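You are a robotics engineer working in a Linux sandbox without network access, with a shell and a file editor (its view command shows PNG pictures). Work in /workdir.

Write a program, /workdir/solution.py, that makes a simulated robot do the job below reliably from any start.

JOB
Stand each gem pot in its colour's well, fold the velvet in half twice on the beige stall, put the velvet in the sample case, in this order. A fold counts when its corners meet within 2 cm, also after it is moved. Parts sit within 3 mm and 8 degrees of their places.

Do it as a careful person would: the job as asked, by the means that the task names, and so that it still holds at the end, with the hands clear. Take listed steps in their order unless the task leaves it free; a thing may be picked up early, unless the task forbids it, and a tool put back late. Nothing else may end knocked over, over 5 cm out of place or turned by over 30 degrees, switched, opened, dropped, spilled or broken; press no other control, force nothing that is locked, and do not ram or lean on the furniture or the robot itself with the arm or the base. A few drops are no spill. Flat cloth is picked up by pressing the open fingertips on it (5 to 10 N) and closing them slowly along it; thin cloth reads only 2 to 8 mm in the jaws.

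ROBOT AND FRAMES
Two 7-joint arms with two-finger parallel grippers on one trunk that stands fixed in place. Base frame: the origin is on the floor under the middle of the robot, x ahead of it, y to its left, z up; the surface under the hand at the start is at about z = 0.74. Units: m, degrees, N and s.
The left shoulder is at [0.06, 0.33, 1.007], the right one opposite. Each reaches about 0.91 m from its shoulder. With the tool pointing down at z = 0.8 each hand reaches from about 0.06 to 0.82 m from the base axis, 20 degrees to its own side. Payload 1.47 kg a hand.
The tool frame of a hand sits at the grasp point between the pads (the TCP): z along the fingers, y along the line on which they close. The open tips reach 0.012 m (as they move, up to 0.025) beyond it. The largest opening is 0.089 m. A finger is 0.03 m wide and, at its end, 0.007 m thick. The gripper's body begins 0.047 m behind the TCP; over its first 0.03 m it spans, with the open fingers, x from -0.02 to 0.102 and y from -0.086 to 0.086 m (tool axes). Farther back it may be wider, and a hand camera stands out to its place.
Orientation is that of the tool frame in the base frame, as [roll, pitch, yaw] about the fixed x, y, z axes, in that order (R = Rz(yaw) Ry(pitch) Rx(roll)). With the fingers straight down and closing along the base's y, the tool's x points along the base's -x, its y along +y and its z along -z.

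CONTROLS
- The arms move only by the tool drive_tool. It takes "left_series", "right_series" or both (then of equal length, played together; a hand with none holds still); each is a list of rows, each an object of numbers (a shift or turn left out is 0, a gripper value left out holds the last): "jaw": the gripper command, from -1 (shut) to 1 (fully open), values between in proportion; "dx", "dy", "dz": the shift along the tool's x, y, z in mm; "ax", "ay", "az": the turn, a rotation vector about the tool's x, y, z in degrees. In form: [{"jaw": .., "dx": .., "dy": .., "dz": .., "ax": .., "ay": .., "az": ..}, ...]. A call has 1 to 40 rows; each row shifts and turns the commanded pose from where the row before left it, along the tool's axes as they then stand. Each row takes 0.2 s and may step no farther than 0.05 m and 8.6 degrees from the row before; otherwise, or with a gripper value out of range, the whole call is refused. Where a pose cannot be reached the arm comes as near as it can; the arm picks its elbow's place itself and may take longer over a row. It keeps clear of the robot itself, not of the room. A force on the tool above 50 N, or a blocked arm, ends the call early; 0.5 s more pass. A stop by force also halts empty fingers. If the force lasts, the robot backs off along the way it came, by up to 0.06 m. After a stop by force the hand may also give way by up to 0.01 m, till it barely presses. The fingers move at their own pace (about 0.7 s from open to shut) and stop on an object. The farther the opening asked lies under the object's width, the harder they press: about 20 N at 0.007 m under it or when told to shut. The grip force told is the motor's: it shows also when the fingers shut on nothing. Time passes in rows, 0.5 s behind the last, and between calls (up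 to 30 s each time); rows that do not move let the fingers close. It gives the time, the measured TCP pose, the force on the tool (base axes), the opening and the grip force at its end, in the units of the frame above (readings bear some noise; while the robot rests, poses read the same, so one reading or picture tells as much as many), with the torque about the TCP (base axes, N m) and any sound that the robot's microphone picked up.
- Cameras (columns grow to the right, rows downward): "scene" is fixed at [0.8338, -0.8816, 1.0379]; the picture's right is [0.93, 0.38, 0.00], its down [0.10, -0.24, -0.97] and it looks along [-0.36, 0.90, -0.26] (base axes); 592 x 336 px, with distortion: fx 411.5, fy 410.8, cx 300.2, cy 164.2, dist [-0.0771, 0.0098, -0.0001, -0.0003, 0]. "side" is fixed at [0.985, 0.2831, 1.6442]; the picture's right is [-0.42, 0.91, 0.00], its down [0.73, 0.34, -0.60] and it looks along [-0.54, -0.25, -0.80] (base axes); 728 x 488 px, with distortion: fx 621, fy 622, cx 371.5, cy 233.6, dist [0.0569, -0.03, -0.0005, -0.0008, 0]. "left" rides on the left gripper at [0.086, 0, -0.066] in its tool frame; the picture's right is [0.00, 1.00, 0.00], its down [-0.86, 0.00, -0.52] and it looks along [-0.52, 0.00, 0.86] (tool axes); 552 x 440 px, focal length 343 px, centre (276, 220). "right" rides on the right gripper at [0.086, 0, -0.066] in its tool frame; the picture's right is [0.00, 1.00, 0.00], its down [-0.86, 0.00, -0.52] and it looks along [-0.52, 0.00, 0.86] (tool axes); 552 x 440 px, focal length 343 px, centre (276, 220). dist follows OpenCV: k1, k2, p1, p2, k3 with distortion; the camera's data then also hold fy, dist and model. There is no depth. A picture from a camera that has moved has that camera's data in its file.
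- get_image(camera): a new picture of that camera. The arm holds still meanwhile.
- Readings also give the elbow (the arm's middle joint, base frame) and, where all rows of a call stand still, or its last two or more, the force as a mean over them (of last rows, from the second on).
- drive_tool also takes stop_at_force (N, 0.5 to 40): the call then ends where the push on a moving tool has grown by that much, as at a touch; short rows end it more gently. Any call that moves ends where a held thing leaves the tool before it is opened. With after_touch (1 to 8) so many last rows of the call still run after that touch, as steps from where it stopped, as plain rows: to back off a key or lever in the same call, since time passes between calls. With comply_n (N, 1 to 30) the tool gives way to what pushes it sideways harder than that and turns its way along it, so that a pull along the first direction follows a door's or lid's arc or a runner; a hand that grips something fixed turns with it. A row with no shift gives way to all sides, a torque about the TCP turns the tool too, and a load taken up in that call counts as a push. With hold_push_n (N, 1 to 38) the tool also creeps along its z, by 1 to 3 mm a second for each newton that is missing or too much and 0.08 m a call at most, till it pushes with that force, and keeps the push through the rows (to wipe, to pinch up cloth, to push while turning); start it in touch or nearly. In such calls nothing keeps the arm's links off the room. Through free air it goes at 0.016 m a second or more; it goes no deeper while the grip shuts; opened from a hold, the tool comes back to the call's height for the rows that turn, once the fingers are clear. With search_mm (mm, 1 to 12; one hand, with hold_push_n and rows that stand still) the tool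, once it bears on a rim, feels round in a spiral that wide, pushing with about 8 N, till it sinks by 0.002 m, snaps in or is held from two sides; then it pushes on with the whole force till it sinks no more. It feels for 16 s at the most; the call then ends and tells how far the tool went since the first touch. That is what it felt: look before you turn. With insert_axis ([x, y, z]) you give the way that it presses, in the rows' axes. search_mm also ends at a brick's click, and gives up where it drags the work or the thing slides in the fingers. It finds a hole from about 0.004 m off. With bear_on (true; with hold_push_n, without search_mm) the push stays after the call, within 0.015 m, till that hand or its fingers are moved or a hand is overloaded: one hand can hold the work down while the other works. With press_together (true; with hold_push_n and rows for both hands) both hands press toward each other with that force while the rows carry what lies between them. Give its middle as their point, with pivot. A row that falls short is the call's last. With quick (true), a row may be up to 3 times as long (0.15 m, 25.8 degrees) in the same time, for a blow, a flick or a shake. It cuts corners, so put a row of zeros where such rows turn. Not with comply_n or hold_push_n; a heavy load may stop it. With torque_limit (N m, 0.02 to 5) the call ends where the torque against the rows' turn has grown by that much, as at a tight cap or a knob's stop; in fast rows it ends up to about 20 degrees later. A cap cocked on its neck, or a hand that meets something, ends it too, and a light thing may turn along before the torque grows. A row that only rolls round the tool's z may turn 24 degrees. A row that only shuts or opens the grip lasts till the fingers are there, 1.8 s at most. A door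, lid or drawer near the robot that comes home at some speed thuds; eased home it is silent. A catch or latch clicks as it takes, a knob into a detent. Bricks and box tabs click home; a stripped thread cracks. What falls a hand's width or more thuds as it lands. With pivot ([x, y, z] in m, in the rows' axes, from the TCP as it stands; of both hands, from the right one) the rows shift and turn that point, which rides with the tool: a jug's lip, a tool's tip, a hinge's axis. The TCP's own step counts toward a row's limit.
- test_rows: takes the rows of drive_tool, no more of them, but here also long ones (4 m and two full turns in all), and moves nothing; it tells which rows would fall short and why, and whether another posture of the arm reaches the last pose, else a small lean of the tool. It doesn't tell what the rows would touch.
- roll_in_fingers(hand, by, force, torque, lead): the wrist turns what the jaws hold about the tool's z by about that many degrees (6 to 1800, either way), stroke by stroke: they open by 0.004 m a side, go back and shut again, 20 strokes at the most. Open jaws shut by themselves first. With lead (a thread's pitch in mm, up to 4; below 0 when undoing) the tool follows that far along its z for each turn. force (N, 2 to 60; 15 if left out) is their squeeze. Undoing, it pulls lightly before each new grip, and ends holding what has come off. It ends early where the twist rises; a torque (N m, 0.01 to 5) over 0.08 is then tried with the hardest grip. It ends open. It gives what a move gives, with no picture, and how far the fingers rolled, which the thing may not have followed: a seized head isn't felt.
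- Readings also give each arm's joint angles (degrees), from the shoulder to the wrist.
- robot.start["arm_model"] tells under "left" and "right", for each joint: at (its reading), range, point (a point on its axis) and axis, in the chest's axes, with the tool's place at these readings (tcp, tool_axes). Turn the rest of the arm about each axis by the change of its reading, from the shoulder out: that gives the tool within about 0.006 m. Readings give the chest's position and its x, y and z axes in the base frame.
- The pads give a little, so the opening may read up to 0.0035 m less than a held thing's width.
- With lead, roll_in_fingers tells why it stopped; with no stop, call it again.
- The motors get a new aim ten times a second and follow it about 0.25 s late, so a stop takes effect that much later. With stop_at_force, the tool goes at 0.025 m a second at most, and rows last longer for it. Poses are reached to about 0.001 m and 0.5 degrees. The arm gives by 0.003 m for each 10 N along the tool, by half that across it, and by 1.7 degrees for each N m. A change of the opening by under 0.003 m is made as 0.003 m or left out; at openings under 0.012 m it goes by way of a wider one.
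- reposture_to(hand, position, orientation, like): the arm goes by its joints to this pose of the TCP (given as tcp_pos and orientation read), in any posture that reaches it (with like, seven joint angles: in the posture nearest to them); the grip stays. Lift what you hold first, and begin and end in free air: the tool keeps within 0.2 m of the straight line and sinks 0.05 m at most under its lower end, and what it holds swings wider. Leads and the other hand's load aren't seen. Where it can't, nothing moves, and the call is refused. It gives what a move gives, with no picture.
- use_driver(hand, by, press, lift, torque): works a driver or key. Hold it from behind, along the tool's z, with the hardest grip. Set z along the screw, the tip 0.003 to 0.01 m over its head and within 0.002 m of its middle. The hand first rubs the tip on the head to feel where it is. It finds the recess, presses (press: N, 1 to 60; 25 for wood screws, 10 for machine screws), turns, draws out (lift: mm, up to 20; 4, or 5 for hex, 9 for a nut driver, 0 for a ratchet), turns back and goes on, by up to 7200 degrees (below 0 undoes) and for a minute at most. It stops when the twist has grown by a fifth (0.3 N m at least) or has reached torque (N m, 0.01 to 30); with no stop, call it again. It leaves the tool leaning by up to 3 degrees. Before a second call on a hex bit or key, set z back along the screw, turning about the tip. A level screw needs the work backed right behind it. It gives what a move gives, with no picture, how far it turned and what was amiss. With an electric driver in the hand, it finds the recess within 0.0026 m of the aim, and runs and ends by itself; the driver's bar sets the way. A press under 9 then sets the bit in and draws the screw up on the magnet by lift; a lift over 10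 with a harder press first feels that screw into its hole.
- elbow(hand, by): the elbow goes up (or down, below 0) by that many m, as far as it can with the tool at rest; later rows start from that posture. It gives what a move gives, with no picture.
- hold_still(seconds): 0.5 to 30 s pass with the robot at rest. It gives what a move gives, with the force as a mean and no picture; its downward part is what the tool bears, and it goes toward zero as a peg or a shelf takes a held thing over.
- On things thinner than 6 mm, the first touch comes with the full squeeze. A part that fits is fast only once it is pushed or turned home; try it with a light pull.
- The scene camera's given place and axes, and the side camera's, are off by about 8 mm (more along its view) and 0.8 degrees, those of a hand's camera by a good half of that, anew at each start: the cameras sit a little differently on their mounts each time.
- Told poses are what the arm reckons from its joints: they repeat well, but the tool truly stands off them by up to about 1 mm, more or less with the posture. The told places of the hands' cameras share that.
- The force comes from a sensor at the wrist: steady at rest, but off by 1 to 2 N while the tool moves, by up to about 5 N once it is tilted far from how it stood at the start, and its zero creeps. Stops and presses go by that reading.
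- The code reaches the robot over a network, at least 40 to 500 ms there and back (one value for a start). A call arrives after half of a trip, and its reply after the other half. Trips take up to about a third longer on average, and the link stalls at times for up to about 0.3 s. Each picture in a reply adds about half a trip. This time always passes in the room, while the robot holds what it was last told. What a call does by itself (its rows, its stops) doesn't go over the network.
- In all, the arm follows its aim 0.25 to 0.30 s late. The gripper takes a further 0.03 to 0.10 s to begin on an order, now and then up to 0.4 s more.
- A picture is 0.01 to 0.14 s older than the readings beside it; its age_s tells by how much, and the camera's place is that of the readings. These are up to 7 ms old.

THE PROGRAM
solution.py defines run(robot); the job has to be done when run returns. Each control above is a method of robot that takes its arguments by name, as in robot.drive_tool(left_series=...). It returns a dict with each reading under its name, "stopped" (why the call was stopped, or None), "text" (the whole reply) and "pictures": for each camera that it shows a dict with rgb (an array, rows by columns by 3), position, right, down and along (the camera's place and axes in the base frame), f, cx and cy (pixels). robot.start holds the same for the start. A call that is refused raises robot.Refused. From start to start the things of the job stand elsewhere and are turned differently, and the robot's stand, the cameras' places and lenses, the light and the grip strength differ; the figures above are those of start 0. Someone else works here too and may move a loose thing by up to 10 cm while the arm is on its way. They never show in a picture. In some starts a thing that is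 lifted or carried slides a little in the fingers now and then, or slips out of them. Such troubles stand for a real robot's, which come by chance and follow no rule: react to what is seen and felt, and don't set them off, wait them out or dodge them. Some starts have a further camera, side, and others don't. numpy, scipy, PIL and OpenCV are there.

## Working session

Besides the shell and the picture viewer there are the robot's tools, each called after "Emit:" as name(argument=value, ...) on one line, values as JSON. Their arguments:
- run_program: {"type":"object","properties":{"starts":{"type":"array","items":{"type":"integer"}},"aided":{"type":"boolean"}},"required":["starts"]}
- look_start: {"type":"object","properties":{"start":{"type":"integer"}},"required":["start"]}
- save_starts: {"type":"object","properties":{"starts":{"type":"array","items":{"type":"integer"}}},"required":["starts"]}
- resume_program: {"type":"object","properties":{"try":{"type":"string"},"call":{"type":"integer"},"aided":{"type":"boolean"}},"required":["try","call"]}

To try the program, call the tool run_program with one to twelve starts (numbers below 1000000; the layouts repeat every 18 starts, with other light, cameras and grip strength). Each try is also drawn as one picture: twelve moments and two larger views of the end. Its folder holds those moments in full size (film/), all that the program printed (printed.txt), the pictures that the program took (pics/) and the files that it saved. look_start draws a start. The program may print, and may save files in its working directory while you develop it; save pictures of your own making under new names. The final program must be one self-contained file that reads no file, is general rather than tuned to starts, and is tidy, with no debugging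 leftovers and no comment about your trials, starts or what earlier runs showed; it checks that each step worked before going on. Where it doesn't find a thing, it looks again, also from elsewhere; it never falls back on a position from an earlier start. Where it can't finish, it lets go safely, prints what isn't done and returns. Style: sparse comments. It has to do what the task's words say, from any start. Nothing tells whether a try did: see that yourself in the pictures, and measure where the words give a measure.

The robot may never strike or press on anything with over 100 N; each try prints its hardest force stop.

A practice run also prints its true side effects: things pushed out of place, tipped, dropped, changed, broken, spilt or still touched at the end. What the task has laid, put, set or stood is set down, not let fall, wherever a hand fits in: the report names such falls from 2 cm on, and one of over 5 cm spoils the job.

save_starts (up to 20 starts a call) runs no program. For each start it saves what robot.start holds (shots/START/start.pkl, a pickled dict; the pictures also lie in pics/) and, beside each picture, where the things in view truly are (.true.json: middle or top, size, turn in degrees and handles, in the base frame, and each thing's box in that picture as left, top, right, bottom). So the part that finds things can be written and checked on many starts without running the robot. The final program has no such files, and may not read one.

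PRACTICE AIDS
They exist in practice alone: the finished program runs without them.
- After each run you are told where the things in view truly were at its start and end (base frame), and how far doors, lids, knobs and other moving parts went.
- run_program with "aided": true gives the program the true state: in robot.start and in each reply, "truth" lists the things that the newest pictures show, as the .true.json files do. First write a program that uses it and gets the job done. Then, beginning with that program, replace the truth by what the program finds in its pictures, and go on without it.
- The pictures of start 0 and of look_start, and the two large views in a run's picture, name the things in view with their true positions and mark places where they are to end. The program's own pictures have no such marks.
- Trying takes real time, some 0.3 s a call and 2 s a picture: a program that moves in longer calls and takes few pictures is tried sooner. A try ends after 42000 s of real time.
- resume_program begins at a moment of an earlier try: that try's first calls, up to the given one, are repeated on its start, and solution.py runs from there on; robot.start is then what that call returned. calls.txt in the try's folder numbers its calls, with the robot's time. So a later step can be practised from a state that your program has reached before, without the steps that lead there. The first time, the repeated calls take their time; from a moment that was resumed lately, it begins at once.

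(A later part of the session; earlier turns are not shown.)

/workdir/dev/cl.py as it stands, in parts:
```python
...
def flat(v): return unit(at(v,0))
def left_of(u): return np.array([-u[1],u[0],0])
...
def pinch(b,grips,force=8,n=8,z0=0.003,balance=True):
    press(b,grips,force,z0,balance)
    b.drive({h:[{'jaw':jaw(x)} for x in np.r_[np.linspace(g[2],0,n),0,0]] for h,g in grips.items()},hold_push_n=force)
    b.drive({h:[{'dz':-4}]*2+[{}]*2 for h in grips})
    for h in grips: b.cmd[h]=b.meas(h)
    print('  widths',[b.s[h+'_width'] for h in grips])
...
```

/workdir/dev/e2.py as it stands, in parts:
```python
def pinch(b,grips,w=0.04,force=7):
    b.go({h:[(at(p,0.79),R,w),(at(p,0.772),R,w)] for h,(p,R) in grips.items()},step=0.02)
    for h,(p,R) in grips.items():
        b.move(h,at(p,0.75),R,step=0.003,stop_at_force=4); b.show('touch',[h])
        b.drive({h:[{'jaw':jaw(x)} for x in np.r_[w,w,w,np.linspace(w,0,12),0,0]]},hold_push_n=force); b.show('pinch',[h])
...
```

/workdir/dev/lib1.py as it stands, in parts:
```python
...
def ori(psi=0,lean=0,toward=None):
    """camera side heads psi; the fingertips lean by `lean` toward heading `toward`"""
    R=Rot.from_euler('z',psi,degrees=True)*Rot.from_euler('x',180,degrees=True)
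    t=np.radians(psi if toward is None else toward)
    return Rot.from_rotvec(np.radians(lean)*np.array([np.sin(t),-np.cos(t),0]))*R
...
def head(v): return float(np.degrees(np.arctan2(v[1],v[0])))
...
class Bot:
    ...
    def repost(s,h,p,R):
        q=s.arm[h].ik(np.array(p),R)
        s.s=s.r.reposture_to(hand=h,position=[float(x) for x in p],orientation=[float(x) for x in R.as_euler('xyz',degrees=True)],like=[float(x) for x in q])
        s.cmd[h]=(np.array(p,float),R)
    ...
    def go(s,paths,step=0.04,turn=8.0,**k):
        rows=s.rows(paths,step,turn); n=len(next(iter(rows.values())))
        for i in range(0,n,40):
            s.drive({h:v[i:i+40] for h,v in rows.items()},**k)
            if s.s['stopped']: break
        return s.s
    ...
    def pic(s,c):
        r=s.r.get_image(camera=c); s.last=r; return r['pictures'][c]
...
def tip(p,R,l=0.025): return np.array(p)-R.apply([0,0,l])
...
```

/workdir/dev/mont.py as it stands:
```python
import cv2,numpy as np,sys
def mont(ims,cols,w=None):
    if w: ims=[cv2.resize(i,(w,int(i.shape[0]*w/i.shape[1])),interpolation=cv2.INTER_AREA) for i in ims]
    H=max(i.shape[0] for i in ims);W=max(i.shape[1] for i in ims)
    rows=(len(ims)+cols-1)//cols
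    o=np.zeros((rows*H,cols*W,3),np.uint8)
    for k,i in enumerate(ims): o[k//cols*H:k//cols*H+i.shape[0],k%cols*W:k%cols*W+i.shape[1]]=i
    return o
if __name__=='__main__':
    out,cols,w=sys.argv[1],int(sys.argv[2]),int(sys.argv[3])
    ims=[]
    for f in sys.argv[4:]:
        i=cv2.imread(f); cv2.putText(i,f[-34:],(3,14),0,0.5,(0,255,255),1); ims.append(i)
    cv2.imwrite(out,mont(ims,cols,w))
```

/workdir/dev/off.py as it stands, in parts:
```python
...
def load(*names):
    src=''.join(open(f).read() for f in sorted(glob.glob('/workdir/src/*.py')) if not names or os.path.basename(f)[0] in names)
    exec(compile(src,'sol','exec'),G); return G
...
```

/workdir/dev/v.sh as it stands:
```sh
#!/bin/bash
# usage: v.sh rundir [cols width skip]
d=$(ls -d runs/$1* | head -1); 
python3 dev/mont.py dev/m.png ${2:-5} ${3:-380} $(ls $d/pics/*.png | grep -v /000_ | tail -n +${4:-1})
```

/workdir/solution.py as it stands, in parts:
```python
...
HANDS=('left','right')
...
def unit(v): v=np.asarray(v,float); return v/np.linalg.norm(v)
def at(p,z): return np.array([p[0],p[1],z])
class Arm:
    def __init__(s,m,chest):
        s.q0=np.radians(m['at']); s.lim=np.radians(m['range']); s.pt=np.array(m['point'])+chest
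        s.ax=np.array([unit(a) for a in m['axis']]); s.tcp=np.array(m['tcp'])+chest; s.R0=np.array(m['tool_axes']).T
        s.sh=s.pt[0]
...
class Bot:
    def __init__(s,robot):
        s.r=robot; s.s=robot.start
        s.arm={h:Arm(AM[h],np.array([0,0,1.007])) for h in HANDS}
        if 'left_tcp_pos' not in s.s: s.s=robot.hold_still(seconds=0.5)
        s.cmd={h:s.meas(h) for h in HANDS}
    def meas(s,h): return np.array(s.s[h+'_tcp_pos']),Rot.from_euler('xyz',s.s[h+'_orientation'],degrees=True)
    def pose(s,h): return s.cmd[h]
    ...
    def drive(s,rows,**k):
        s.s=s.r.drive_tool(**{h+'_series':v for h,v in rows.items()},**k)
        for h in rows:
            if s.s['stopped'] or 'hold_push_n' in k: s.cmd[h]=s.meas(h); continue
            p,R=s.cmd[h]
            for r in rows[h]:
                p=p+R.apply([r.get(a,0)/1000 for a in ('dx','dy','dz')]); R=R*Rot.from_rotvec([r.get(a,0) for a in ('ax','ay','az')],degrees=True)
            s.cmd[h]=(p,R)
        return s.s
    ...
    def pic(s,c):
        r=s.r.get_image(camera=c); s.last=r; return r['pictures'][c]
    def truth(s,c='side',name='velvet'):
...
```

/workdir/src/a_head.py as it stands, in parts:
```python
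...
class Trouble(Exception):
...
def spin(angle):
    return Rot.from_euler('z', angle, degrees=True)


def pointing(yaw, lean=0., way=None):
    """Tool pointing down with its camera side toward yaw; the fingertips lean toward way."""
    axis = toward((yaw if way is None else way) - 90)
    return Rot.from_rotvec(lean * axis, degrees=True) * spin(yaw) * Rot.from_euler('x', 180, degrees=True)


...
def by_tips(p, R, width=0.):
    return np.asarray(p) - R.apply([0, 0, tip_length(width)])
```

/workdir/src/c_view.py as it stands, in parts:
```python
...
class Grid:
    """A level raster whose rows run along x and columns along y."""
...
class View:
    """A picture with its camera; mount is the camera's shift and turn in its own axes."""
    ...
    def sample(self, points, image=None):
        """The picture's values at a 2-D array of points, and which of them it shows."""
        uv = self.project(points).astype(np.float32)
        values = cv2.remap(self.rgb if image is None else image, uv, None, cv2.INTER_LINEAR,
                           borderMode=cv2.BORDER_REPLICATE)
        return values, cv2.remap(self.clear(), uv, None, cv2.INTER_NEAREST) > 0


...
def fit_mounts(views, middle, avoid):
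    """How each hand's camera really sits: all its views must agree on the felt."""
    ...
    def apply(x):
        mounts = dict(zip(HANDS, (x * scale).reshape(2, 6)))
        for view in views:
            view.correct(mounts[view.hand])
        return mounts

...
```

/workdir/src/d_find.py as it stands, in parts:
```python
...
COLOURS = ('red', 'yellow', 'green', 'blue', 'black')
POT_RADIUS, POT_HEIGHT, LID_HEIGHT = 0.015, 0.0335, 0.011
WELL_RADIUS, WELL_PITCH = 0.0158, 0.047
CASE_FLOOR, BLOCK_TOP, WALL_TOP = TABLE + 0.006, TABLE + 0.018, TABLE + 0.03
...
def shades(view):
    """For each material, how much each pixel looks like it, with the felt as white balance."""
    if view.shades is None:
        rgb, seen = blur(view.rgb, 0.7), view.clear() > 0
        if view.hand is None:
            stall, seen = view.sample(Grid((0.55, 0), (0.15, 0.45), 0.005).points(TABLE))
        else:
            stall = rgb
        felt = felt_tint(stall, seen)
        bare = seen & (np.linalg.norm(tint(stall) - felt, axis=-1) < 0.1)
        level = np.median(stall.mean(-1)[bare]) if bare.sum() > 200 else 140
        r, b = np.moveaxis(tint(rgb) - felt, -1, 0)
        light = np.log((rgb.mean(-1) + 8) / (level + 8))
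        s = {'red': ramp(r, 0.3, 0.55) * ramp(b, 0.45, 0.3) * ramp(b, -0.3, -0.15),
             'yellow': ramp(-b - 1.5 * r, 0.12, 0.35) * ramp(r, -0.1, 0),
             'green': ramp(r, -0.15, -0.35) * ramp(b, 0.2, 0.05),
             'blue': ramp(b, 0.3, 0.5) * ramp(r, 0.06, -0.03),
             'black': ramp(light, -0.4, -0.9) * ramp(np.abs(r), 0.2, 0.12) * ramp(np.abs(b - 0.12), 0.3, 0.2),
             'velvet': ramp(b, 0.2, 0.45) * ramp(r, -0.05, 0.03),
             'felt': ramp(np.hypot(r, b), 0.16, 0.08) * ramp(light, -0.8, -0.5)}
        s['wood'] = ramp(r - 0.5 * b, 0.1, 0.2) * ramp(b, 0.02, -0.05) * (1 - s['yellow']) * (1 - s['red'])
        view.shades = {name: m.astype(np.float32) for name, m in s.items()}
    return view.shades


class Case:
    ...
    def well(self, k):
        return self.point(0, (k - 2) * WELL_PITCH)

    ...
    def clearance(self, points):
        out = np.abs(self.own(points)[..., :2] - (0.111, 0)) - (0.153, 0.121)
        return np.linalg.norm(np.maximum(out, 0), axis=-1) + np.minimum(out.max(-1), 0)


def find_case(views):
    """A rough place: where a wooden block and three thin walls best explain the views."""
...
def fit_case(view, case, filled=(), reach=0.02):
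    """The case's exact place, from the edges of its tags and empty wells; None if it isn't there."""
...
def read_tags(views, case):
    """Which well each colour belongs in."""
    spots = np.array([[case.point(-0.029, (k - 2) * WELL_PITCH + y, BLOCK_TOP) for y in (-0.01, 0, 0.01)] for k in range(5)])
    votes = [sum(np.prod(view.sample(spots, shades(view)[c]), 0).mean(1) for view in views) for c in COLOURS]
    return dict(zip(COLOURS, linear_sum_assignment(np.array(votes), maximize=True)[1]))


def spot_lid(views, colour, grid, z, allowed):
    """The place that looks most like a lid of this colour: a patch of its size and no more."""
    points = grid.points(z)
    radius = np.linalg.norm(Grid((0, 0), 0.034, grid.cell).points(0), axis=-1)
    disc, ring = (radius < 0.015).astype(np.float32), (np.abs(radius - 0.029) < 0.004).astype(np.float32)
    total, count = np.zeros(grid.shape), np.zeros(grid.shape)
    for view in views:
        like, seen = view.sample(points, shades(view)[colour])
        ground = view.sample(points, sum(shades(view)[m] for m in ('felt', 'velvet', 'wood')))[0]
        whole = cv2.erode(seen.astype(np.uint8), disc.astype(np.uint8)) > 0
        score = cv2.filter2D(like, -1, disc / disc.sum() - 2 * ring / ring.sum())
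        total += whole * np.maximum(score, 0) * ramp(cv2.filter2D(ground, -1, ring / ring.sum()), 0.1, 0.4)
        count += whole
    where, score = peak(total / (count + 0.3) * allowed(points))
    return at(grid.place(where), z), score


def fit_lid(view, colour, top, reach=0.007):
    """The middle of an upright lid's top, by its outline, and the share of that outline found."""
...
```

View /workdir/dev/m.png

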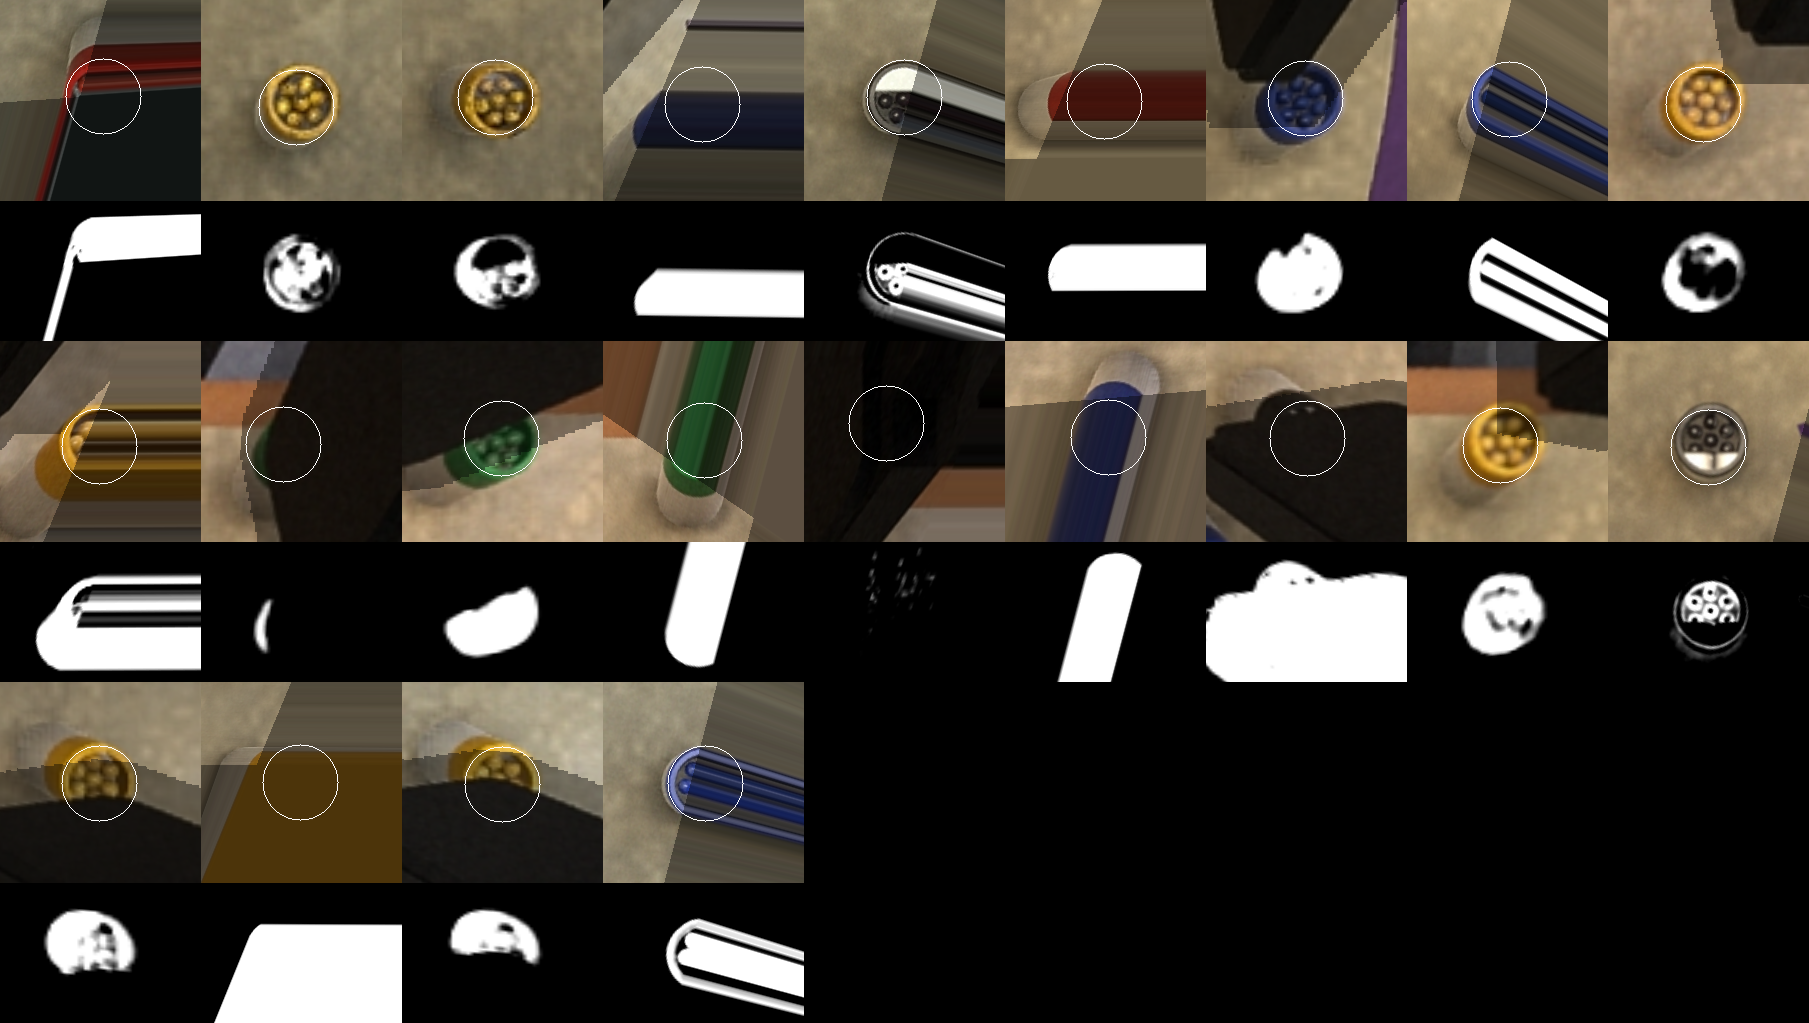

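```bash
cd /workdir && sed -i "s/ramp(-b - 1.5 \* r, 0.12, 0.35)/ramp(-b - 1.5 * r, 0.08, 0.26)/; s/ramp(cv2.filter2D(ground, -1, ring \/ ring.sum()), 0.1, 0.4)/ramp(cv2.filter2D(ground, -1, ring \/ ring.sum()), 0.1, 0.35)/" src/d_find.py && cat > src/b_rig.py <<'EOF'

# ---------------------------------------------------------------- moving

class Arm:
    """Kinematics of one arm, for choosing poses and postures that it can take."""

    def __init__(self, model, chest):
        self.zero, self.limits = np.radians(model['at']), np.radians(model['range'])
        self.points, self.tcp = np.array(model['point']) + chest, np.array(model['tcp']) + chest
        self.axes = np.array([unit(a) for a in model['axis']])
        self.tool = np.array(model['tool_axes']).T
        self.shoulder = self.points[0]

    def forward(self, q):
        R, t, points, axes = np.eye(3), np.zeros(3), [], []
        turns = Rot.from_rotvec(self.axes * (q - self.zero)[:, None]).as_matrix()
        for point, axis, turn in zip(self.points, self.axes, turns):
            points.append(R @ point + t)
            axes.append(R @ axis)
            t, R = t + R @ (point - turn @ point), R @ turn
        return R @ self.tcp + t, R @ self.tool, np.array(points), np.array(axes)

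    def solve(self, p, R):
        """Joint angles for a pose, with the elbow up as far as may be; None if out of reach."""
        R = R.as_matrix()
        wrist = p - 0.25 * R[:, 2] - self.shoulder
        if np.linalg.norm(wrist) > 0.72:
            return None
        for swivel in (0, 0.6, -0.6):
            q = np.array([self.axes[0][2] * np.arctan2(wrist[1], wrist[0]) - swivel, 0.2, swivel, 2, 0, 0.9, 0])
            _, now, _, axes = self.forward(q)
            q[6] = np.arctan2(np.cross(now[:, 0], R[:, 0]) @ axes[6], now[:, 0] @ R[:, 0])
            for step in range(50):
                tcp, now, points, axes = self.forward(q)
                miss = np.r_[p - tcp, 0.3 * Rot.from_matrix(R @ now.T).as_rotvec()]
                if np.linalg.norm(miss) < 2e-4:
                    return np.degrees(q)
                keep = 0.1 * (step < 25)
                J = np.vstack([np.cross(axes, tcp - points).T, 0.3 * axes.T, keep * np.eye(7)[2]])
                d = np.linalg.solve(J.T @ J + 1e-4 * np.eye(7), J.T @ np.r_[miss, keep * (swivel - q[2])])
                q = np.clip(q + d * 0.4 / max(np.abs(d).max(), 0.4), self.limits[:, 0] + 0.05, self.limits[:, 1] - 0.05)
        return None


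class Rig:
    """The robot, moved by poses in the base frame."""

    HIGH = TABLE + 0.13

    def __init__(self, robot):
        self.robot, self.state = robot, robot.start
        if 'left_tcp_pos' not in self.state: self.state = robot.hold_still(seconds=0.5)  #D
        chest = np.array(self.state['chest position'])
        self.arms = {h: Arm(robot.start['arm_model'][h], chest) for h in HANDS}
        self.aim = {h: self.pose(h) for h in HANDS}
        self.mounts = {h: np.zeros(6) for h in HANDS}

    def pose(self, hand):
        return (np.array(self.state[hand + '_tcp_pos']),
                Rot.from_euler('xyz', self.state[hand + '_orientation'], degrees=True))

    def width(self, hand):
        return max(self.state[hand + '_width'], 0.)

    def reaches(self, hand, p, R):
        return self.arms[hand].solve(p, R) is not None

    @staticmethod
    def row(shift=(0, 0, 0), turn=(0, 0, 0), width=None):
        row = dict(zip(('dx', 'dy', 'dz', 'ax', 'ay', 'az'), map(float, [*np.multiply(shift, 1000), *turn])))
        if width is not None:
            row['jaw'] = float(np.clip(2 * width / OPEN - 1, -1, 1))
        return row

    def drive(self, rows, **options):
        """Plays the rows and tells why they were stopped, if they were."""
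        self.state = self.robot.drive_tool(**{h + '_series': r for h, r in rows.items()}, **options)
        for hand in rows:
            p, R = self.aim[hand]
            for r in rows[hand]:
                p = p + R.apply([r['dx'], r['dy'], r['dz']]) / 1000
                R = R * Rot.from_rotvec([r['ax'], r['ay'], r['az']], degrees=True)
            q, S = self.pose(hand)
            astray = np.linalg.norm(p - q) > 0.006 or (R.inv() * S).magnitude() > 0.04
            self.aim[hand] = (q, S) if astray or self.state['stopped'] or 'hold_push_n' in options else (p, R)
            if astray and not options: print('   astray', hand, mm(p), mm(q - p), round(np.degrees((R.inv() * S).magnitude()), 1))  #D
        if self.state['stopped'] and 'stop_at_force' not in options: print('   STOP', self.state['time'], self.state['stopped'][:110])  #D
        return self.state['stopped']

    def follow(self, stations, step=0.04, turn=8., **options):
        """Straight from station to station; each maps hands to (place, attitude[, opening])."""
        last = dict(self.aim)
        rows = {h: [] for h in stations[0]}
        for station in stations:
            moves = {h: (s[0] - last[h][0], (last[h][1].inv() * s[1]).as_rotvec(degrees=True)) for h, s in station.items()}
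            n = int(max(max(np.linalg.norm(d) / step, np.linalg.norm(a) / turn) for d, a in moves.values())) + 1
            for h, (d, a) in moves.items():
                for k in range(n):
                    R = last[h][1] * Rot.from_rotvec(a * k / n, degrees=True)
                    rows[h].append(self.row(R.inv().apply(d / n), a / n, *station[h][2:]))
                last[h] = station[h][:2]
        for k in range(0, max(map(len, rows.values())), 40):
            if self.drive({h: r[k:k + 40] for h, r in rows.items()}, **options):
                break
        return self.state['stopped']

    def move(self, hand, *stations, **options):
        return self.follow([{hand: s} for s in stations], **options)

    def grip(self, hands, width, rows=2):
        return self.drive({h: [self.row(width=width)] * rows for h in hands})

    def trim(self, poses, within=0.0006):
        """Takes out what the arms are left off by after a move."""
        for _ in range(2):
            if all(gap(self.pose(h)[0], p) < within for h, (p, _) in poses.items()):
                break
            self.aim.update({h: (self.pose(h)[0], self.aim[h][1]) for h in poses})
            self.follow([poses])
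        self.aim.update({h: (self.pose(h)[0], self.aim[h][1]) for h in poses})

    def rise(self, hand, z=HIGH):
        p, R = self.aim[hand]
        if p[2] < z - 0.002:
            self.move(hand, (at(p, z), R))

    def travel(self, hand, p, R, width=OPEN):
        """Takes an empty hand to a pose by way of free air, into a good posture."""
        over = at(p, max(p[2], self.HIGH))
        joints = self.arms[hand].solve(over, R)
        if joints is None:
            return False
        self.rise(hand)
        try:
            self.state = self.robot.reposture_to(hand=hand, position=over.tolist(), like=joints.tolist(),
                                                 orientation=R.as_euler('xyz', degrees=True).tolist())
        except self.robot.Refused as why:  #D
            print('   refused', hand, mm(over), str(why)[:150]); return False  #D
        except self.robot.Refused:
            return False
        arrived = np.linalg.norm(self.pose(hand)[0] - over) < 0.006
        if not arrived: print('   travel short', hand, mm(over), self.state['stopped'])  #D
        self.aim[hand] = (over, R) if arrived else self.pose(hand)
        if arrived and (p[2] < self.HIGH or abs(self.width(hand) - width) > 0.004):
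            return not self.move(hand, (p, R, width), (p, R, width))
        return arrived

    def park(self, hand):
        p = np.array([0.36, SIDE[hand] * 0.55, TABLE + 0.25])
        if gap(self.aim[hand][0], p) > 0.02:
            self.travel(hand, p, pointing(SIDE[hand] * 60))

    def picture(self, camera):
        picture = self.robot.get_image(camera=camera)['pictures'][camera]
        if camera in HANDS:
            return View(picture, camera, self.width(camera), self.mounts[camera])
        return View(picture)

    def look(self, hand, target, yaw, lean, distance):
        """A picture with the target in its middle, from this side or the nearest that can be reached."""
        for turn, tilt in ((0, 0), (0, -12), (0, 12), (30, 0), (-30, 0), (60, 0), (-60, 0), (-yaw, 45 - lean)):
            R = pointing(yaw + turn, lean + tilt)
            p = at(target, TABLE) - distance * (R * CAM_AXES).apply(UP) - R.apply(CAM_AT)
            if self.travel(hand, p, R):
                return [self.picture(hand)]
        return []

EOF
cat > src/e_pots.py <<'EOF'

# ---------------------------------------------------------------- the stall

class Stall:
    """What is known of the stall: found by looking round, and checked again before each use."""

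    def __init__(self, rig):
        self.rig = rig
        first = [View(p, c if c in HANDS else None) for c, p in rig.robot.start['pictures'].items()]
        self.fixed = [c for c in rig.robot.start['pictures'] if c not in HANDS]
        rig.park('left')
        self.case = self.seek_case(first)
        self.views = self.calibrate([view for view in first if view.hand])
        self.measure_case(self.views)
        self.wells = read_tags(self.views, self.case)

    def overview(self):
        return [self.rig.picture(camera) for camera in self.fixed]

    def seek_case(self, views):
        for y in (-0.3, -0.1, -0.5, None):
            score, case = find_case(views)
            if score > 0.2:
                return case
            if y is not None:
                views = views + self.rig.look('right', (0.5, y), 0, 20, 0.45)
        raise Trouble('the sample case was not found')

    def calibrate(self, views):
        rig = self.rig
        targets = {'right': self.case.point(0.12, 0.2), 'left': self.case.point(0.12, 0.74)}
        sides = {'right': [(0, 20, 0.43), (75, 5, 0.32), (0, 0, 0.21), (-90, 15, 0.38)],
                 'left': [(-75, 5, 0.32), (0, 0, 0.21), (90, 15, 0.38)]}
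        for attempt in range(3):
            for hand in HANDS:
                for side in sides[hand]:
                    views = views + rig.look(hand, targets[hand] + attempt * np.array([0.03, 0.04, 0]), *side)
                if hand == 'left':
                    rig.park(hand)
            rig.mounts, support = fit_mounts(views, self.case.point(0.2, 0.3), lambda p: self.case.clearance(p) < 0.03)
            print('mounts', support, [np.round(m, 5).tolist() for m in rig.mounts.values()])  #D
            if min(support.values()) >= 3:
                return views
        raise Trouble('the hand cameras could not be calibrated')

    def measure_case(self, views, filled=()):
        """Finds the case exactly, looking for it anew if it has been moved."""
        for attempt in range(3):
            for view in sorted(views, key=lambda v: np.linalg.norm(v.eye - self.case.point(0, 0, TABLE)))[:4]:
                case = fit_case(view, self.case, filled)
                if case and self.tags_in_row(view, case):
                    self.case = case
                    return
            wide = self.rig.look('right', self.case.point(0.08, 0), (0, -60, 40)[attempt], 15, 0.46)
            self.case = self.seek_case(wide)
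            views = wide + self.rig.look('right', self.case.point(0, 0), -90, 12, 0.28)
        raise Trouble('the wells were not found')

    @staticmethod
    def tags_in_row(view, case):
        """Guards against a fit that is off by a whole well."""
        beside = np.array([[case.point(0.022, (k - 2) * WELL_PITCH, BLOCK_TOP) for k in (0, 4)]])
        felt, seen = view.sample(beside, shades(view)['felt'])
        return not (felt * seen > 0.6).any()


# ---------------------------------------------------------------- the pots

class Pots:
    HAND = 'right'
    AJAR = 0.046
    STANDING, SEATED = TABLE + POT_HEIGHT, CASE_FLOOR + POT_HEIGHT
    CARRIED = SEATED + POT_HEIGHT + 0.014

    def __init__(self, stall):
        self.stall, self.rig = stall, stall.rig
        self.done = set()
        self.places = {}
        for colour in COLOURS:
            self.spot(colour, stall.views)

    def filled(self):
        return [self.stall.wells[colour] for colour in self.done]

    def spot(self, colour, views):
        case = self.stall.case
        p, score = spot_lid(views, colour, Grid(case.point(0.2, 0.25), (0.28, 0.5), 0.002),
                            self.STANDING - LID_HEIGHT / 2, lambda p: case.clearance(p) > 0.008)
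        if score > 0.25:
            self.places[colour] = at(p, self.STANDING)
        return score > 0.25

    def seek(self, colour):
        case = self.stall.case
        targets = [case.point(x, y) for x, y in ((0.05, 0.25), (0.3, 0.25), (0.05, 0.55), (0.3, 0.55), (0.15, -0.15))]
        if colour in self.places:
            targets.insert(0, self.places.pop(colour))
        for yaw, target in itertools.product((-45, 20), targets):
            if self.spot(colour, self.rig.look(self.HAND, target, yaw, 8, 0.36)):
                return
        raise Trouble(f'the {colour} pot was not found')

    @staticmethod
    def holding(top, yaw, lean):
        """The pose in which the fingers hold the lid of an upright pot."""
        R, a = pointing(yaw, lean), np.radians(lean)
        beyond = (0.012 - 0.015 * np.sin(a)) / np.cos(a)
        return by_tips(top - 0.006 * UP + R.apply([0, 0, beyond]), R, 2 * POT_RADIUS), R

    def room(self, colour, yaw):
        """How far the opened fingers stay from the other pots and the case."""
        fingers = self.places[colour] + spin(yaw).apply(list(itertools.product((-0.015, 0, 0.015), (-0.033, 0.033), [0])))
        others = [np.linalg.norm((fingers - p)[:, :2], axis=1).min() - POT_RADIUS for c, p in self.places.items() if c != colour]
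        return min(others + [self.stall.case.clearance(fingers).min(), 0.012])

    def plan(self, colour):
        """The yaw and lean to take a pot with: as upright as its distance allows, and clear of its neighbours."""
        top = self.places[colour]
        options = [(lean + 0.08 * abs(yaw + 90) - 3000 * self.room(colour, yaw), yaw, lean)
                   for lean in (0, 12, 24, 36) for yaw in range(-135, 106, 15)]
        for _, yaw, lean in sorted(options):
            if all(self.rig.reaches(self.HAND, *self.holding(top + z * UP, yaw, lean)) for z in (0, 0.1)):
                return yaw, lean
        raise Trouble(f'the {colour} pot is out of reach')

    def pick(self, colour):
        rig, hand = self.rig, self.HAND
        if colour not in self.places:
            self.seek(colour)
        yaw, lean = self.plan(colour)
        planned = self.places[colour]
        if not rig.travel(hand, *self.holding(planned + 0.055 * UP, yaw, lean), 0.07):
            raise Trouble(f'the hand cannot get to the {colour} pot')
        view = rig.picture(hand)
        if not self.spot(colour, [view]):
            self.seek(colour)
            return None
        top, found = fit_lid(view, colour, self.places[colour])
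        print(colour, yaw, lean, 'lid', mm(top - true_pot(rig, colour), 1)[:2], round(found, 2), 'moved', mm(gap(top, planned)))  #D
        if gap(top, planned) > 0.015:
            return None
        over, on = self.holding(top + 0.028 * UP, yaw, lean), self.holding(top, yaw, lean)
        rig.move(hand, (*over, self.AJAR), (*over, self.AJAR))
        if not rig.move(hand, on, step=0.005, stop_at_force=8):
            rig.trim({hand: on})
            rig.move(hand, *[(*rig.aim[hand], w) for w in (0.038, 0.031, 0.02, 0.02)])
            if self.has_pot():
                return yaw, lean, rig.pose(hand)[0] - on[0]
        rig.grip([hand], self.AJAR)
        rig.rise(hand)
        return None

    def has_pot(self):
        return 0.024 < self.rig.width(self.HAND) < 0.036

    def insert(self, colour, yaw, lean, offset):
        rig, hand, stall = self.rig, self.HAND, self.stall
        start, k = self.places.pop(colour), stall.wells[colour]
        turns = sorted((-90, 90), key=lambda a: abs(a - yaw)) + [-120, 120, -60, 60]
        yaws = [stall.case.yaw + a for a in turns]
        end = next((a for a in yaws if rig.reaches(hand, *self.holding(at(stall.case.well(k), self.SEATED), a, lean))), yaws[0])

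        def over_well(z):
            return self.holding(at(stall.case.well(k), z) + spin(end - yaw).apply(offset), end, lean)

        in_hand(rig, colour, 'gripped')  #D
        rig.move(hand, self.holding(at(start, self.CARRIED), yaw, lean), over_well(self.CARRIED), over_well(self.CARRIED), step=0.025)
        in_hand(rig, colour, 'carried')  #D
        if not self.has_pot():
            return False
        case = fit_case(rig.picture(hand), stall.case, self.filled() + [k], reach=0.008)
        print('   case', case and (mm(case.well(k) - true_well(rig, k), 1)[:2], round(case.yaw, 1)), 'was', mm(stall.case.well(k) - true_well(rig, k), 1)[:2], np.round(rig.state[hand + '_joint angles']))  #D
        stall.case = case or stall.case
        rim = BLOCK_TOP + POT_HEIGHT
        rig.move(hand, over_well(rim + 0.007), step=0.01)
        rig.trim({hand: over_well(rim + 0.007)})
        print('   pot-well', mm(true_pot(rig, colour) - true_well(rig, k), 1)[:2], end=' ')  #D
        rig.move(hand, over_well(self.SEATED - 0.006), step=0.002, stop_at_force=4)
        print('depth', mm(rig.pose(hand)[0][2] - over_well(self.SEATED)[0][2], 1), rig.state[hand + '_wrist_force'])  #D
        if rig.pose(hand)[0][2] > over_well(self.SEATED + 0.004)[0][2]:
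            down = rig.aim[hand][1].inv().apply(-UP).tolist()
            rig.drive({hand: [rig.row()] * 6}, hold_push_n=8, search_mm=4, insert_axis=down)
            print('   searched', mm(rig.pose(hand)[0] - over_well(self.SEATED)[0], 1))  #D
        rig.grip([hand], 0.042)
        rig.rise(hand)
        return True

    def run(self):
        for _ in range(12):
            todo = [c for c in COLOURS if c not in self.done]
            if not todo:
                self.rig.look(self.HAND, self.stall.case.point(0, 0), 0, 0, 0.24)
                return
            colour = max(todo, key=lambda c: max(self.room(c, a) for a in range(0, 180, 15)) if c in self.places else 1)
            grasp = self.pick(colour)
            if grasp and self.insert(colour, *grasp):
                self.done.add(colour)

EOF
cat > dev/dbg.py <<'EOF'

def mm(v, d=0):
    v = np.round(np.asarray(v) * 1000, d)
    return (v if d else v.astype(int)).tolist()
SEEN = {}
def thing(rig, name, key='centre'):
    for s in (rig.robot.start, rig.state):
        for t in s.get('truth', []):
            if key in t and (s is rig.state or t['name'] not in SEEN): SEEN[t['name']] = t
    return SEEN.get(name)
def true_pot(rig, c):
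    t = thing(rig, c + ' gem pot'); return np.array(t['centre']) if t else np.zeros(3)
def true_well(rig, k):
    t = thing(rig, 'sample case'); return np.array(t['centre']) + spin(t['yaw'] + 90).apply([-0.1113, (k - 2) * 0.047, 0]) if t else np.zeros(3)
def in_hand(rig, c, tag):
    t = thing(rig, c + ' gem pot'); p, R = rig.pose('right')
    print('  ', tag, t and (mm(R.inv().apply(t['centre'] - p)), t['tilt']), rig.width('right'), end='')
def tr(rig, tag=''):
    t = thing(rig, 'velvet')
    if not t: return
    c = np.array(t['own_corners']); d = lambda i, j: mm(np.linalg.norm(c[i] - c[j]))
    sp = max(d(i, j) for i, j in itertools.combinations(range(4), 2))
    if tag is not None: print('  T', tag, str(mm(c - [0, 0, .74])).replace(' ', ''), mm(t['top_z'] - .74), t['lies_open'], 'spread %d' % sp if sp < 100 else '')
    return c
EOF
cat > dev/b.sh <<'EOF'
#!/bin/bash
# usage: b.sh [extra files]   (debug build)
cd /workdir; cat src/*.py dev/dbg.py "$@" > solution.py; python3 -m py_compile solution.py
EOF
chmod +x dev/b.sh; cat > dev/r_pots.py <<'EOF'
def run(robot):
    rig = Rig(robot); stall = Stall(rig); Pots(stall).run()
EOF
dev/b.sh dev/r_pots.py; python3 -c "
import pickle; s=pickle.load(open('/workdir/shots/0/start.pkl','rb')); print(list(s), list(s['pictures']['scene']))"
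```

```text
['stopped', 'text', 'time', 'left_tcp_pos', 'left_orientation', 'left_wrist_force', 'left_moment', 'left_width', 'left_grasp_force', 'left_joint angles', 'left_elbow', 'right_tcp_pos', 'right_orientation', 'right_wrist_force', 'right_moment', 'right_width', 'right_grasp_force', 'right_joint angles', 'right_elbow', 'chest position', 'chest axes', 'pictures', 'arm_model'] ['position', 'right', 'down', 'along', 'f', 'cx', 'cy', 'fy', 'dist', 'model', 'age_s', 'rgb']
```

Emit:
run_program(starts=[12,16,10], aided=true)

```text
start 12: the program crashed; ended at 0 s after 0 calls; force stops 0; side effects: none; picture: runs/021_start12/film.png
truly, at the start (base frame, m): red gem pot middle [0.531, -0.157, 0.757], turned -53.0 degrees; yellow gem pot middle [0.364, -0.097, 0.757], turned -3.0 degrees; green gem pot middle [0.422, -0.102, 0.757], turned 77.0 degrees; blue gem pot middle [0.418, -0.191, 0.757], turned 154.0 degrees; black gem pot middle [0.568, -0.096, 0.757], turned -64.0 degrees; velvet middle [0.459, 0.165, 0.74], its own corners [[0.295, 0.335, 0.741], [0.292, 0.011, 0.741], [0.615, 0.002, 0.742], [0.618, 0.325, 0.741]], 100% lying open; beige stall top [0.535, -0.04, 0.74], turned -90.0 degrees; sample case top [0.43, -0.355, 0.746], turned -90.0 degrees; sample case middle [0.398, -0.355, 0.755], turned -90.0 degrees; bracelet roll middle [0.82, -0.04, 0.776], turned -91.0 degrees
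truly, at the end (base frame, m): red gem pot middle [0.531, -0.157, 0.757], turned -53.0 degrees; yellow gem pot middle [0.364, -0.097, 0.757], turned -3.0 degrees; green gem pot middle [0.422, -0.102, 0.757], turned 77.0 degrees; blue gem pot middle [0.418, -0.191, 0.757], turned 154.0 degrees; black gem pot middle [0.568, -0.096, 0.757], turned -64.0 degrees; velvet middle [0.459, 0.165, 0.74], its own corners [[0.295, 0.335, 0.741], [0.292, 0.011, 0.741], [0.615, 0.002, 0.742], [0.618, 0.325, 0.741]], 100% lying open; beige stall top [0.535, -0.04, 0.74], turned -90.0 degrees; sample case top [0.43, -0.355, 0.746], turned -90.0 degrees; sample case middle [0.398, -0.355, 0.755], turned -90.0 degrees; bracelet roll middle [0.82, -0.04, 0.776], turned -91.0 degrees
Traceback (most recent call last):
  File "solution.py", line 768, in run
    rig = Rig(robot); stall = Stall(rig); Pots(stall).run()
                              ~~~~~^^^^^
  File "solution.py", line 553, in __init__
    first = [View(p, c if c in HANDS else None) for c, p in rig.robot.start['pictures'].items()]
             ~~~~^^^^^^^^^^^^^^^^^^^^^^^^^^^^^^
  File "solution.py", line 265, in __init__
    self.dist = picture.get('dist') or [0.] * 5
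                ^^^^^^^^^^^^^^^^^^^^^^^^^^^^^^^
ValueError: The truth value of an array with more than one element is ambiguous. Use a.any() or a.all()

start 16: the program crashed; ended at 0 s after 0 calls; force stops 0; side effects: none; picture: runs/021_start16/film.png
truly, at the start (base frame, m): red gem pot middle [0.765, -0.116, 0.757], turned 177.0 degrees; yellow gem pot middle [0.702, -0.055, 0.757], turned -60.0 degrees; green gem pot middle [0.598, -0.038, 0.757], turned -23.0 degrees; blue gem pot middle [0.571, -0.097, 0.757], turned -174.0 degrees; black gem pot middle [0.5, -0.081, 0.757], turned 59.0 degrees; velvet middle [0.617, 0.24, 0.74], its own corners [[0.425, 0.378, 0.741], [0.479, 0.059, 0.741], [0.799, 0.108, 0.742], [0.744, 0.426, 0.741]], 100% lying open; beige stall top [0.735, 0.01, 0.74], turned -90.0 degrees; sample case top [0.63, -0.305, 0.746], turned -90.0 degrees; sample case middle [0.598, -0.305, 0.755], turned -90.0 degrees
truly, at the end (base frame, m): red gem pot middle [0.765, -0.116, 0.757], turned 177.0 degrees; yellow gem pot middle [0.702, -0.055, 0.757], turned -60.0 degrees; green gem pot middle [0.598, -0.038, 0.757], turned -23.0 degrees; blue gem pot middle [0.571, -0.097, 0.757], turned -174.0 degrees; black gem pot middle [0.5, -0.081, 0.757], turned 59.0 degrees; velvet middle [0.617, 0.24, 0.74], its own corners [[0.425, 0.378, 0.741], [0.479, 0.059, 0.741], [0.799, 0.108, 0.742], [0.744, 0.426, 0.741]], 100% lying open; beige stall top [0.735, 0.01, 0.74], turned -90.0 degrees; sample case top [0.63, -0.305, 0.746], turned -90.0 degrees; sample case middle [0.598, -0.305, 0.755], turned -90.0 degrees
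Traceback (most recent call last):
  File "solution.py", line 768, in run
    rig = Rig(robot); stall = Stall(rig); Pots(stall).run()
                              ~~~~~^^^^^
  File "solution.py", line 553, in __init__
    first = [View(p, c if c in HANDS else None) for c, p in rig.robot.start['pictures'].items()]
             ~~~~^^^^^^^^^^^^^^^^^^^^^^^^^^^^^^
  File "solution.py", line 265, in __init__
    self.dist = picture.get('dist') or [0.] * 5
                ^^^^^^^^^^^^^^^^^^^^^^^^^^^^^^^
ValueError: The truth value of an array with more than one element is ambiguous. Use a.any() or a.all()

start 10: the program crashed; ended at 0 s after 0 calls; force stops 0; side effects: none; picture: runs/021_start10/film.png
truly, at the start (base frame, m): red gem pot middle [0.687, 0.049, 0.757], turned -117.0 degrees; yellow gem pot middle [0.487, -0.008, 0.757], turned -77.0 degrees; green gem pot middle [0.338, -0.052, 0.757], turned 94.0 degrees; blue gem pot middle [0.422, 0.111, 0.757], turned 75.0 degrees; black gem pot middle [0.508, 0.088, 0.757], turned -22.0 degrees; velvet middle [0.495, 0.316, 0.74], its own corners [[0.314, 0.468, 0.741], [0.344, 0.146, 0.741], [0.666, 0.17, 0.742], [0.636, 0.492, 0.741]], 100% lying open; beige stall top [0.635, 0.11, 0.74], turned -90.0 degrees; sample case top [0.53, -0.205, 0.746], turned -90.0 degrees; sample case middle [0.498, -0.205, 0.755], turned -90.0 degrees
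truly, at the end (base frame, m): red gem pot middle [0.687, 0.049, 0.757], turned -117.0 degrees; yellow gem pot middle [0.487, -0.008, 0.757], turned -77.0 degrees; green gem pot middle [0.338, -0.052, 0.757], turned 94.0 degrees; blue gem pot middle [0.422, 0.111, 0.757], turned 75.0 degrees; black gem pot middle [0.508, 0.088, 0.757], turned -22.0 degrees; velvet middle [0.495, 0.316, 0.74], its own corners [[0.314, 0.468, 0.741], [0.344, 0.146, 0.741], [0.666, 0.17, 0.742], [0.636, 0.492, 0.741]], 100% lying open; beige stall top [0.635, 0.11, 0.74], turned -90.0 degrees; sample case top [0.53, -0.205, 0.746], turned -90.0 degrees; sample case middle [0.498, -0.205, 0.755], turned -90.0 degrees
Traceback (most recent call last):
  File "solution.py", line 768, in run
    rig = Rig(robot); stall = Stall(rig); Pots(stall).run()
                              ~~~~~^^^^^
  File "solution.py", line 553, in __init__
    first = [View(p, c if c in HANDS else None) for c, p in rig.robot.start['pictures'].items()]
             ~~~~^^^^^^^^^^^^^^^^^^^^^^^^^^^^^^
  File "solution.py", line 265, in __init__
    self.dist = picture.get('dist') or [0.] * 5
                ^^^^^^^^^^^^^^^^^^^^^^^^^^^^^^^
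ValueError: The truth value of an array with more than one element is ambiguous. Use a.any() or a.all()
```

```bash
cd /workdir && sed -i "s/picture.get('dist') or \[0.\] \* 5/picture.get('dist', np.zeros(5))/" src/c_view.py && dev/b.sh dev/r_pots.py; python3 -c "
import pickle; s=pickle.load(open('/workdir/shots/0/start.pkl','rb')); print(list(s['pictures']['left']))"; python3 -m pyflakes solution.py 2>&1 | head
```

```text
['position', 'right', 'down', 'along', 'f', 'cx', 'cy', 'age_s', 'rgb']
python3.13: No module named pyflakes
```

Emit:
run_program(starts=[12], aided=true)

```text
start 12: the program ran to its end; ended at 154 s after 91 calls; force stops 0; side effects: none; picture: runs/022_start12/film.png
truly, at the start (base frame, m): red gem pot middle [0.531, -0.157, 0.757], turned -53.0 degrees; yellow gem pot middle [0.364, -0.097, 0.757], turned -3.0 degrees; green gem pot middle [0.422, -0.102, 0.757], turned 77.0 degrees; blue gem pot middle [0.418, -0.191, 0.757], turned 154.0 degrees; black gem pot middle [0.568, -0.096, 0.757], turned -64.0 degrees; velvet middle [0.459, 0.165, 0.74], its own corners [[0.295, 0.335, 0.741], [0.292, 0.011, 0.741], [0.615, 0.002, 0.742], [0.618, 0.325, 0.741]], 100% lying open; beige stall top [0.535, -0.04, 0.74], turned -90.0 degrees; sample case top [0.43, -0.355, 0.746], turned -90.0 degrees; sample case middle [0.398, -0.355, 0.755], turned -90.0 degrees; bracelet roll middle [0.82, -0.04, 0.776], turned -91.0 degrees
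truly, at the end (base frame, m): red gem pot middle [0.287, -0.26, 0.763], turned -52.0 degrees; yellow gem pot middle [0.287, -0.307, 0.763], turned -48.0 degrees; green gem pot middle [0.287, -0.355, 0.763], turned 77.0 degrees; blue gem pot middle [0.287, -0.4, 0.763], turned 153.0 degrees; black gem pot middle [0.286, -0.447, 0.763], turned -63.0 degrees; velvet middle [0.459, 0.165, 0.74], its own corners [[0.295, 0.335, 0.741], [0.292, 0.011, 0.741], [0.615, 0.002, 0.742], [0.618, 0.325, 0.741]], 100% lying open; beige stall top [0.535, -0.04, 0.74], turned -90.0 degrees; sample case top [0.429, -0.354, 0.746], turned -90.0 degrees; sample case middle [0.397, -0.354, 0.755], turned -90.0 degrees
mounts {'left': 3, 'right': 10} [[-0.00044, 0.00051, 0.00793, -0.0043, 0.00378, -0.01127], [-0.00184, -0.00298, -0.00836, 0.00158, -0.00803, 0.00299]]
red -90 0 lid [-0.5, -1.0] 0.93 moved 1
   gripped ([-1, 0, 24], 0) 0.0301   carried ([0, 0, 24], 0) 0.0301   case ([0.0, 0.4], np.float64(0.2)) was [1.1, 0.1] [ 18. -36.  -1. 172.  -1.  44. 108.]
   pot-well [-0.7, 1.0] depth 11.0 [-0.8, -0.8, 1.4]
   STOP 60.8 stopped in row 6 (right hand): it sank and bears again, or is held from two sides; the commanded pose is now t
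   searched [0.2, -0.9, -0.2]
yellow -45 0 lid [0.1, -0.5] 0.96 moved 0
   gripped ([-1, 0, 23], 0) 0.0296   carried ([0, 0, 23], 0) 0.0296   case ([0.1, 0.4], np.float64(0.4)) was [1.2, 0.4] [ 11. -40.  -7. 174.  -7.  45. 100.]
   pot-well [0.3, 1.0] depth 11.1 [-0.2, -0.5, 0.4]
   STOP 80.5 stopped in row 6 (right hand): it sank and bears again, or is held from two sides; the commanded pose is now t
   searched [0.9, -0.1, 0.0]
green -90 0 lid [-0.3, -0.8] 1.0 moved 1
   gripped ([-1, 0, 24], 0) 0.0301   carried ([-1, 0, 24], 0) 0.0301   case ([0.5, 0.4], np.float64(0.2)) was [0.4, 0.4] [  7. -41. -16. 174. -15.  47.  94.]
   pot-well [-0.7, 0.0] depth -0.1 [-0.5, -0.1, 1.0]
blue -90 0 lid [0.2, -0.1] 0.84 moved 2
   gripped ([-1, 0, 24], 0) 0.0296   carried ([0, 0, 28], 0) 0.0296   case ([0.4, 0.0], np.float64(-0.0)) was [0.7, 0.4] [ -3. -38. -18. 172. -16.  45.  84.]
   pot-well [0.3, 1.0] depth 4.0 [-0.6, -0.3, 0.6]
black -90 0 lid [0.2, -1.1] 1.0 moved 1
   gripped ([-1, 0, 24], 0) 0.0296   carried ([-1, 0, 25], 0) 0.0296   case ([0.3, 0.5], np.float64(-0.0)) was [0.4, 0.0] [ -8. -33. -23. 169. -18.  43.  76.]
   pot-well [1.3, 2.0] depth 10.9 [-0.5, -0.2, 0.8]
   STOP 147.5 stopped in row 6 (right hand): it sank and bears again, or is held from two sides; the commanded pose is now t
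   searched [-0.5, 0.3, -0.2]
```

```bash
cd /workdir && grep TRUTH runs/011_start12/printed.txt | tr -d ' ' ; sed -n 20,25p runs/017_start61/calls.txt; cat > dev/e16.py <<'EOF'
def run(robot):
    b=Bot(robot)
    A,B,C,D=tr(b,'start')
    b.drive({h:[{'dz':-20}]*3 for h in HANDS})
    b.repost('right',[0.49,-0.13,0.88],ori(-90,10,90)); b.drive({'right':[{'jaw':1}]})
    l,r=(A+D)/2,(B+C)/2
    u=flat(r-l); v=left_of(u); w=0.04; m=w/2+0.006; n=0.06
    g=l+m*u+n*v; psi=head(v); h='left'
    b.repost(h,at(g,0.83),ori(psi))
    pinch(b,{h:(g,ori(psi),w)},z0=0.005)
    b.pic('left'); b.pic('right'); A,B,C,D=tr(b,'pinched')
    def pt(s):
        R=ori(psi,35*max(0,1.5*s-.5),head(-u))
        return tip(at(g+(t-g)*s,0.754+0.10*np.sin(np.pi*s)),R),R
    for a,c in ((0,.5),(.5,.8),(.8,1)):
        t=(B+C)/2-0.036*u+n*v
        b.go({h:[pt(s) for s in np.linspace(a,c,13)[1:]]}); b.pic('left'); b.pic('right'); A,B,C,D=tr(b,str(c))
    b.go({h:[(pt(1)[0]+[0,0,x/2*np.sin(np.radians(35))],pt(1)[1],x) for x in np.linspace(0.015,0.06,5)]}); tr(b,'open')
    b.go({h:[(b.cmd[h][0]-b.cmd[h][1].apply([0,0,0.08]),b.cmd[h][1])]},step=0.02); b.pic('left'); b.pic('right'); tr(b,'free')
EOF
cat dev/lib1.py dev/cl.py dev/e16.py > solution.py
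```

```text
20 45.9 s drive_tool
21 47.3 s drive_tool
22 47.7 s get_image
23 48.1 s get_image
24 50.3 s reposture_to
25 52.8 s reposture_to
```

Emit:
resume_program(try="017_start61", call=23, aided=true)

```text
start 61: the program ran to its end; ended at 86 s after 24 calls; force stops 0; side effects: none; picture: runs/023_start61/film.png
truly, at the start (base frame, m): red gem pot middle [0.553, -0.074, 0.757], turned -138.0 degrees; yellow gem pot middle [0.466, -0.109, 0.757], turned 13.0 degrees; green gem pot middle [0.491, -0.2, 0.757], turned -8.0 degrees; blue gem pot middle [0.371, -0.101, 0.757], turned 75.0 degrees; black gem pot middle [0.612, -0.199, 0.757], turned -77.0 degrees; velvet middle [0.481, 0.211, 0.74], its own corners [[0.383, 0.426, 0.741], [0.272, 0.122, 0.741], [0.573, 0.005, 0.741], [0.684, 0.309, 0.741]], 100% lying open; beige stall top [0.585, -0.04, 0.74], turned -90.0 degrees; sample case top [0.48, -0.355, 0.746], turned -90.0 degrees; sample case middle [0.448, -0.355, 0.755], turned -90.0 degrees
truly, at the end (base frame, m): red gem pot middle [0.553, -0.074, 0.757], turned -138.0 degrees; yellow gem pot middle [0.466, -0.109, 0.757], turned 13.0 degrees; green gem pot middle [0.491, -0.2, 0.757], turned -8.0 degrees; blue gem pot middle [0.371, -0.101, 0.757], turned 75.0 degrees; black gem pot middle [0.612, -0.199, 0.757], turned -77.0 degrees; velvet middle [0.476, 0.092, 0.748], its own corners [[0.444, -0.017, 0.742], [0.398, -0.001, 0.741], [0.418, -0.03, 0.741], [0.38, 0.213, 0.741]], 37% lying open; beige stall top [0.585, -0.04, 0.74], turned -90.0 degrees; sample case top [0.48, -0.355, 0.746], turned -90.0 degrees; sample case middle [0.448, -0.355, 0.755], turned -90.0 degrees; bracelet roll middle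 [0.87, -0.04, 0.776], turned -91.0 degrees
  T start [[398,285,2],[399,-39,1],[406,-46,1],[404,275,1]] 0.755 0.53 
  widths [0.0017]
  T pinched [[408,264,11],[398,-1,1],[418,-30,1],[408,276,1]] 0.766 0.49 
  T 0.5 [[411,143,121],[398,-1,1],[418,-30,1],[407,278,16]] 0.866 0.41 
  T 0.8 [[413,72,81],[398,-1,1],[418,-30,1],[379,206,1]] 0.823 0.37 
  T 1 [[413,59,66],[398,-1,1],[418,-30,1],[378,202,1]] 0.808 0.36 
  T open [[444,-17,2],[398,-1,1],[418,-30,1],[380,213,1]] 0.78 0.37 
  T free [[444,-17,2],[398,-1,1],[418,-30,1],[380,213,1]] 0.78 0.37
```

```bash
cd /workdir && dev/v.sh 023 5 380
```

```text
(no output)
```

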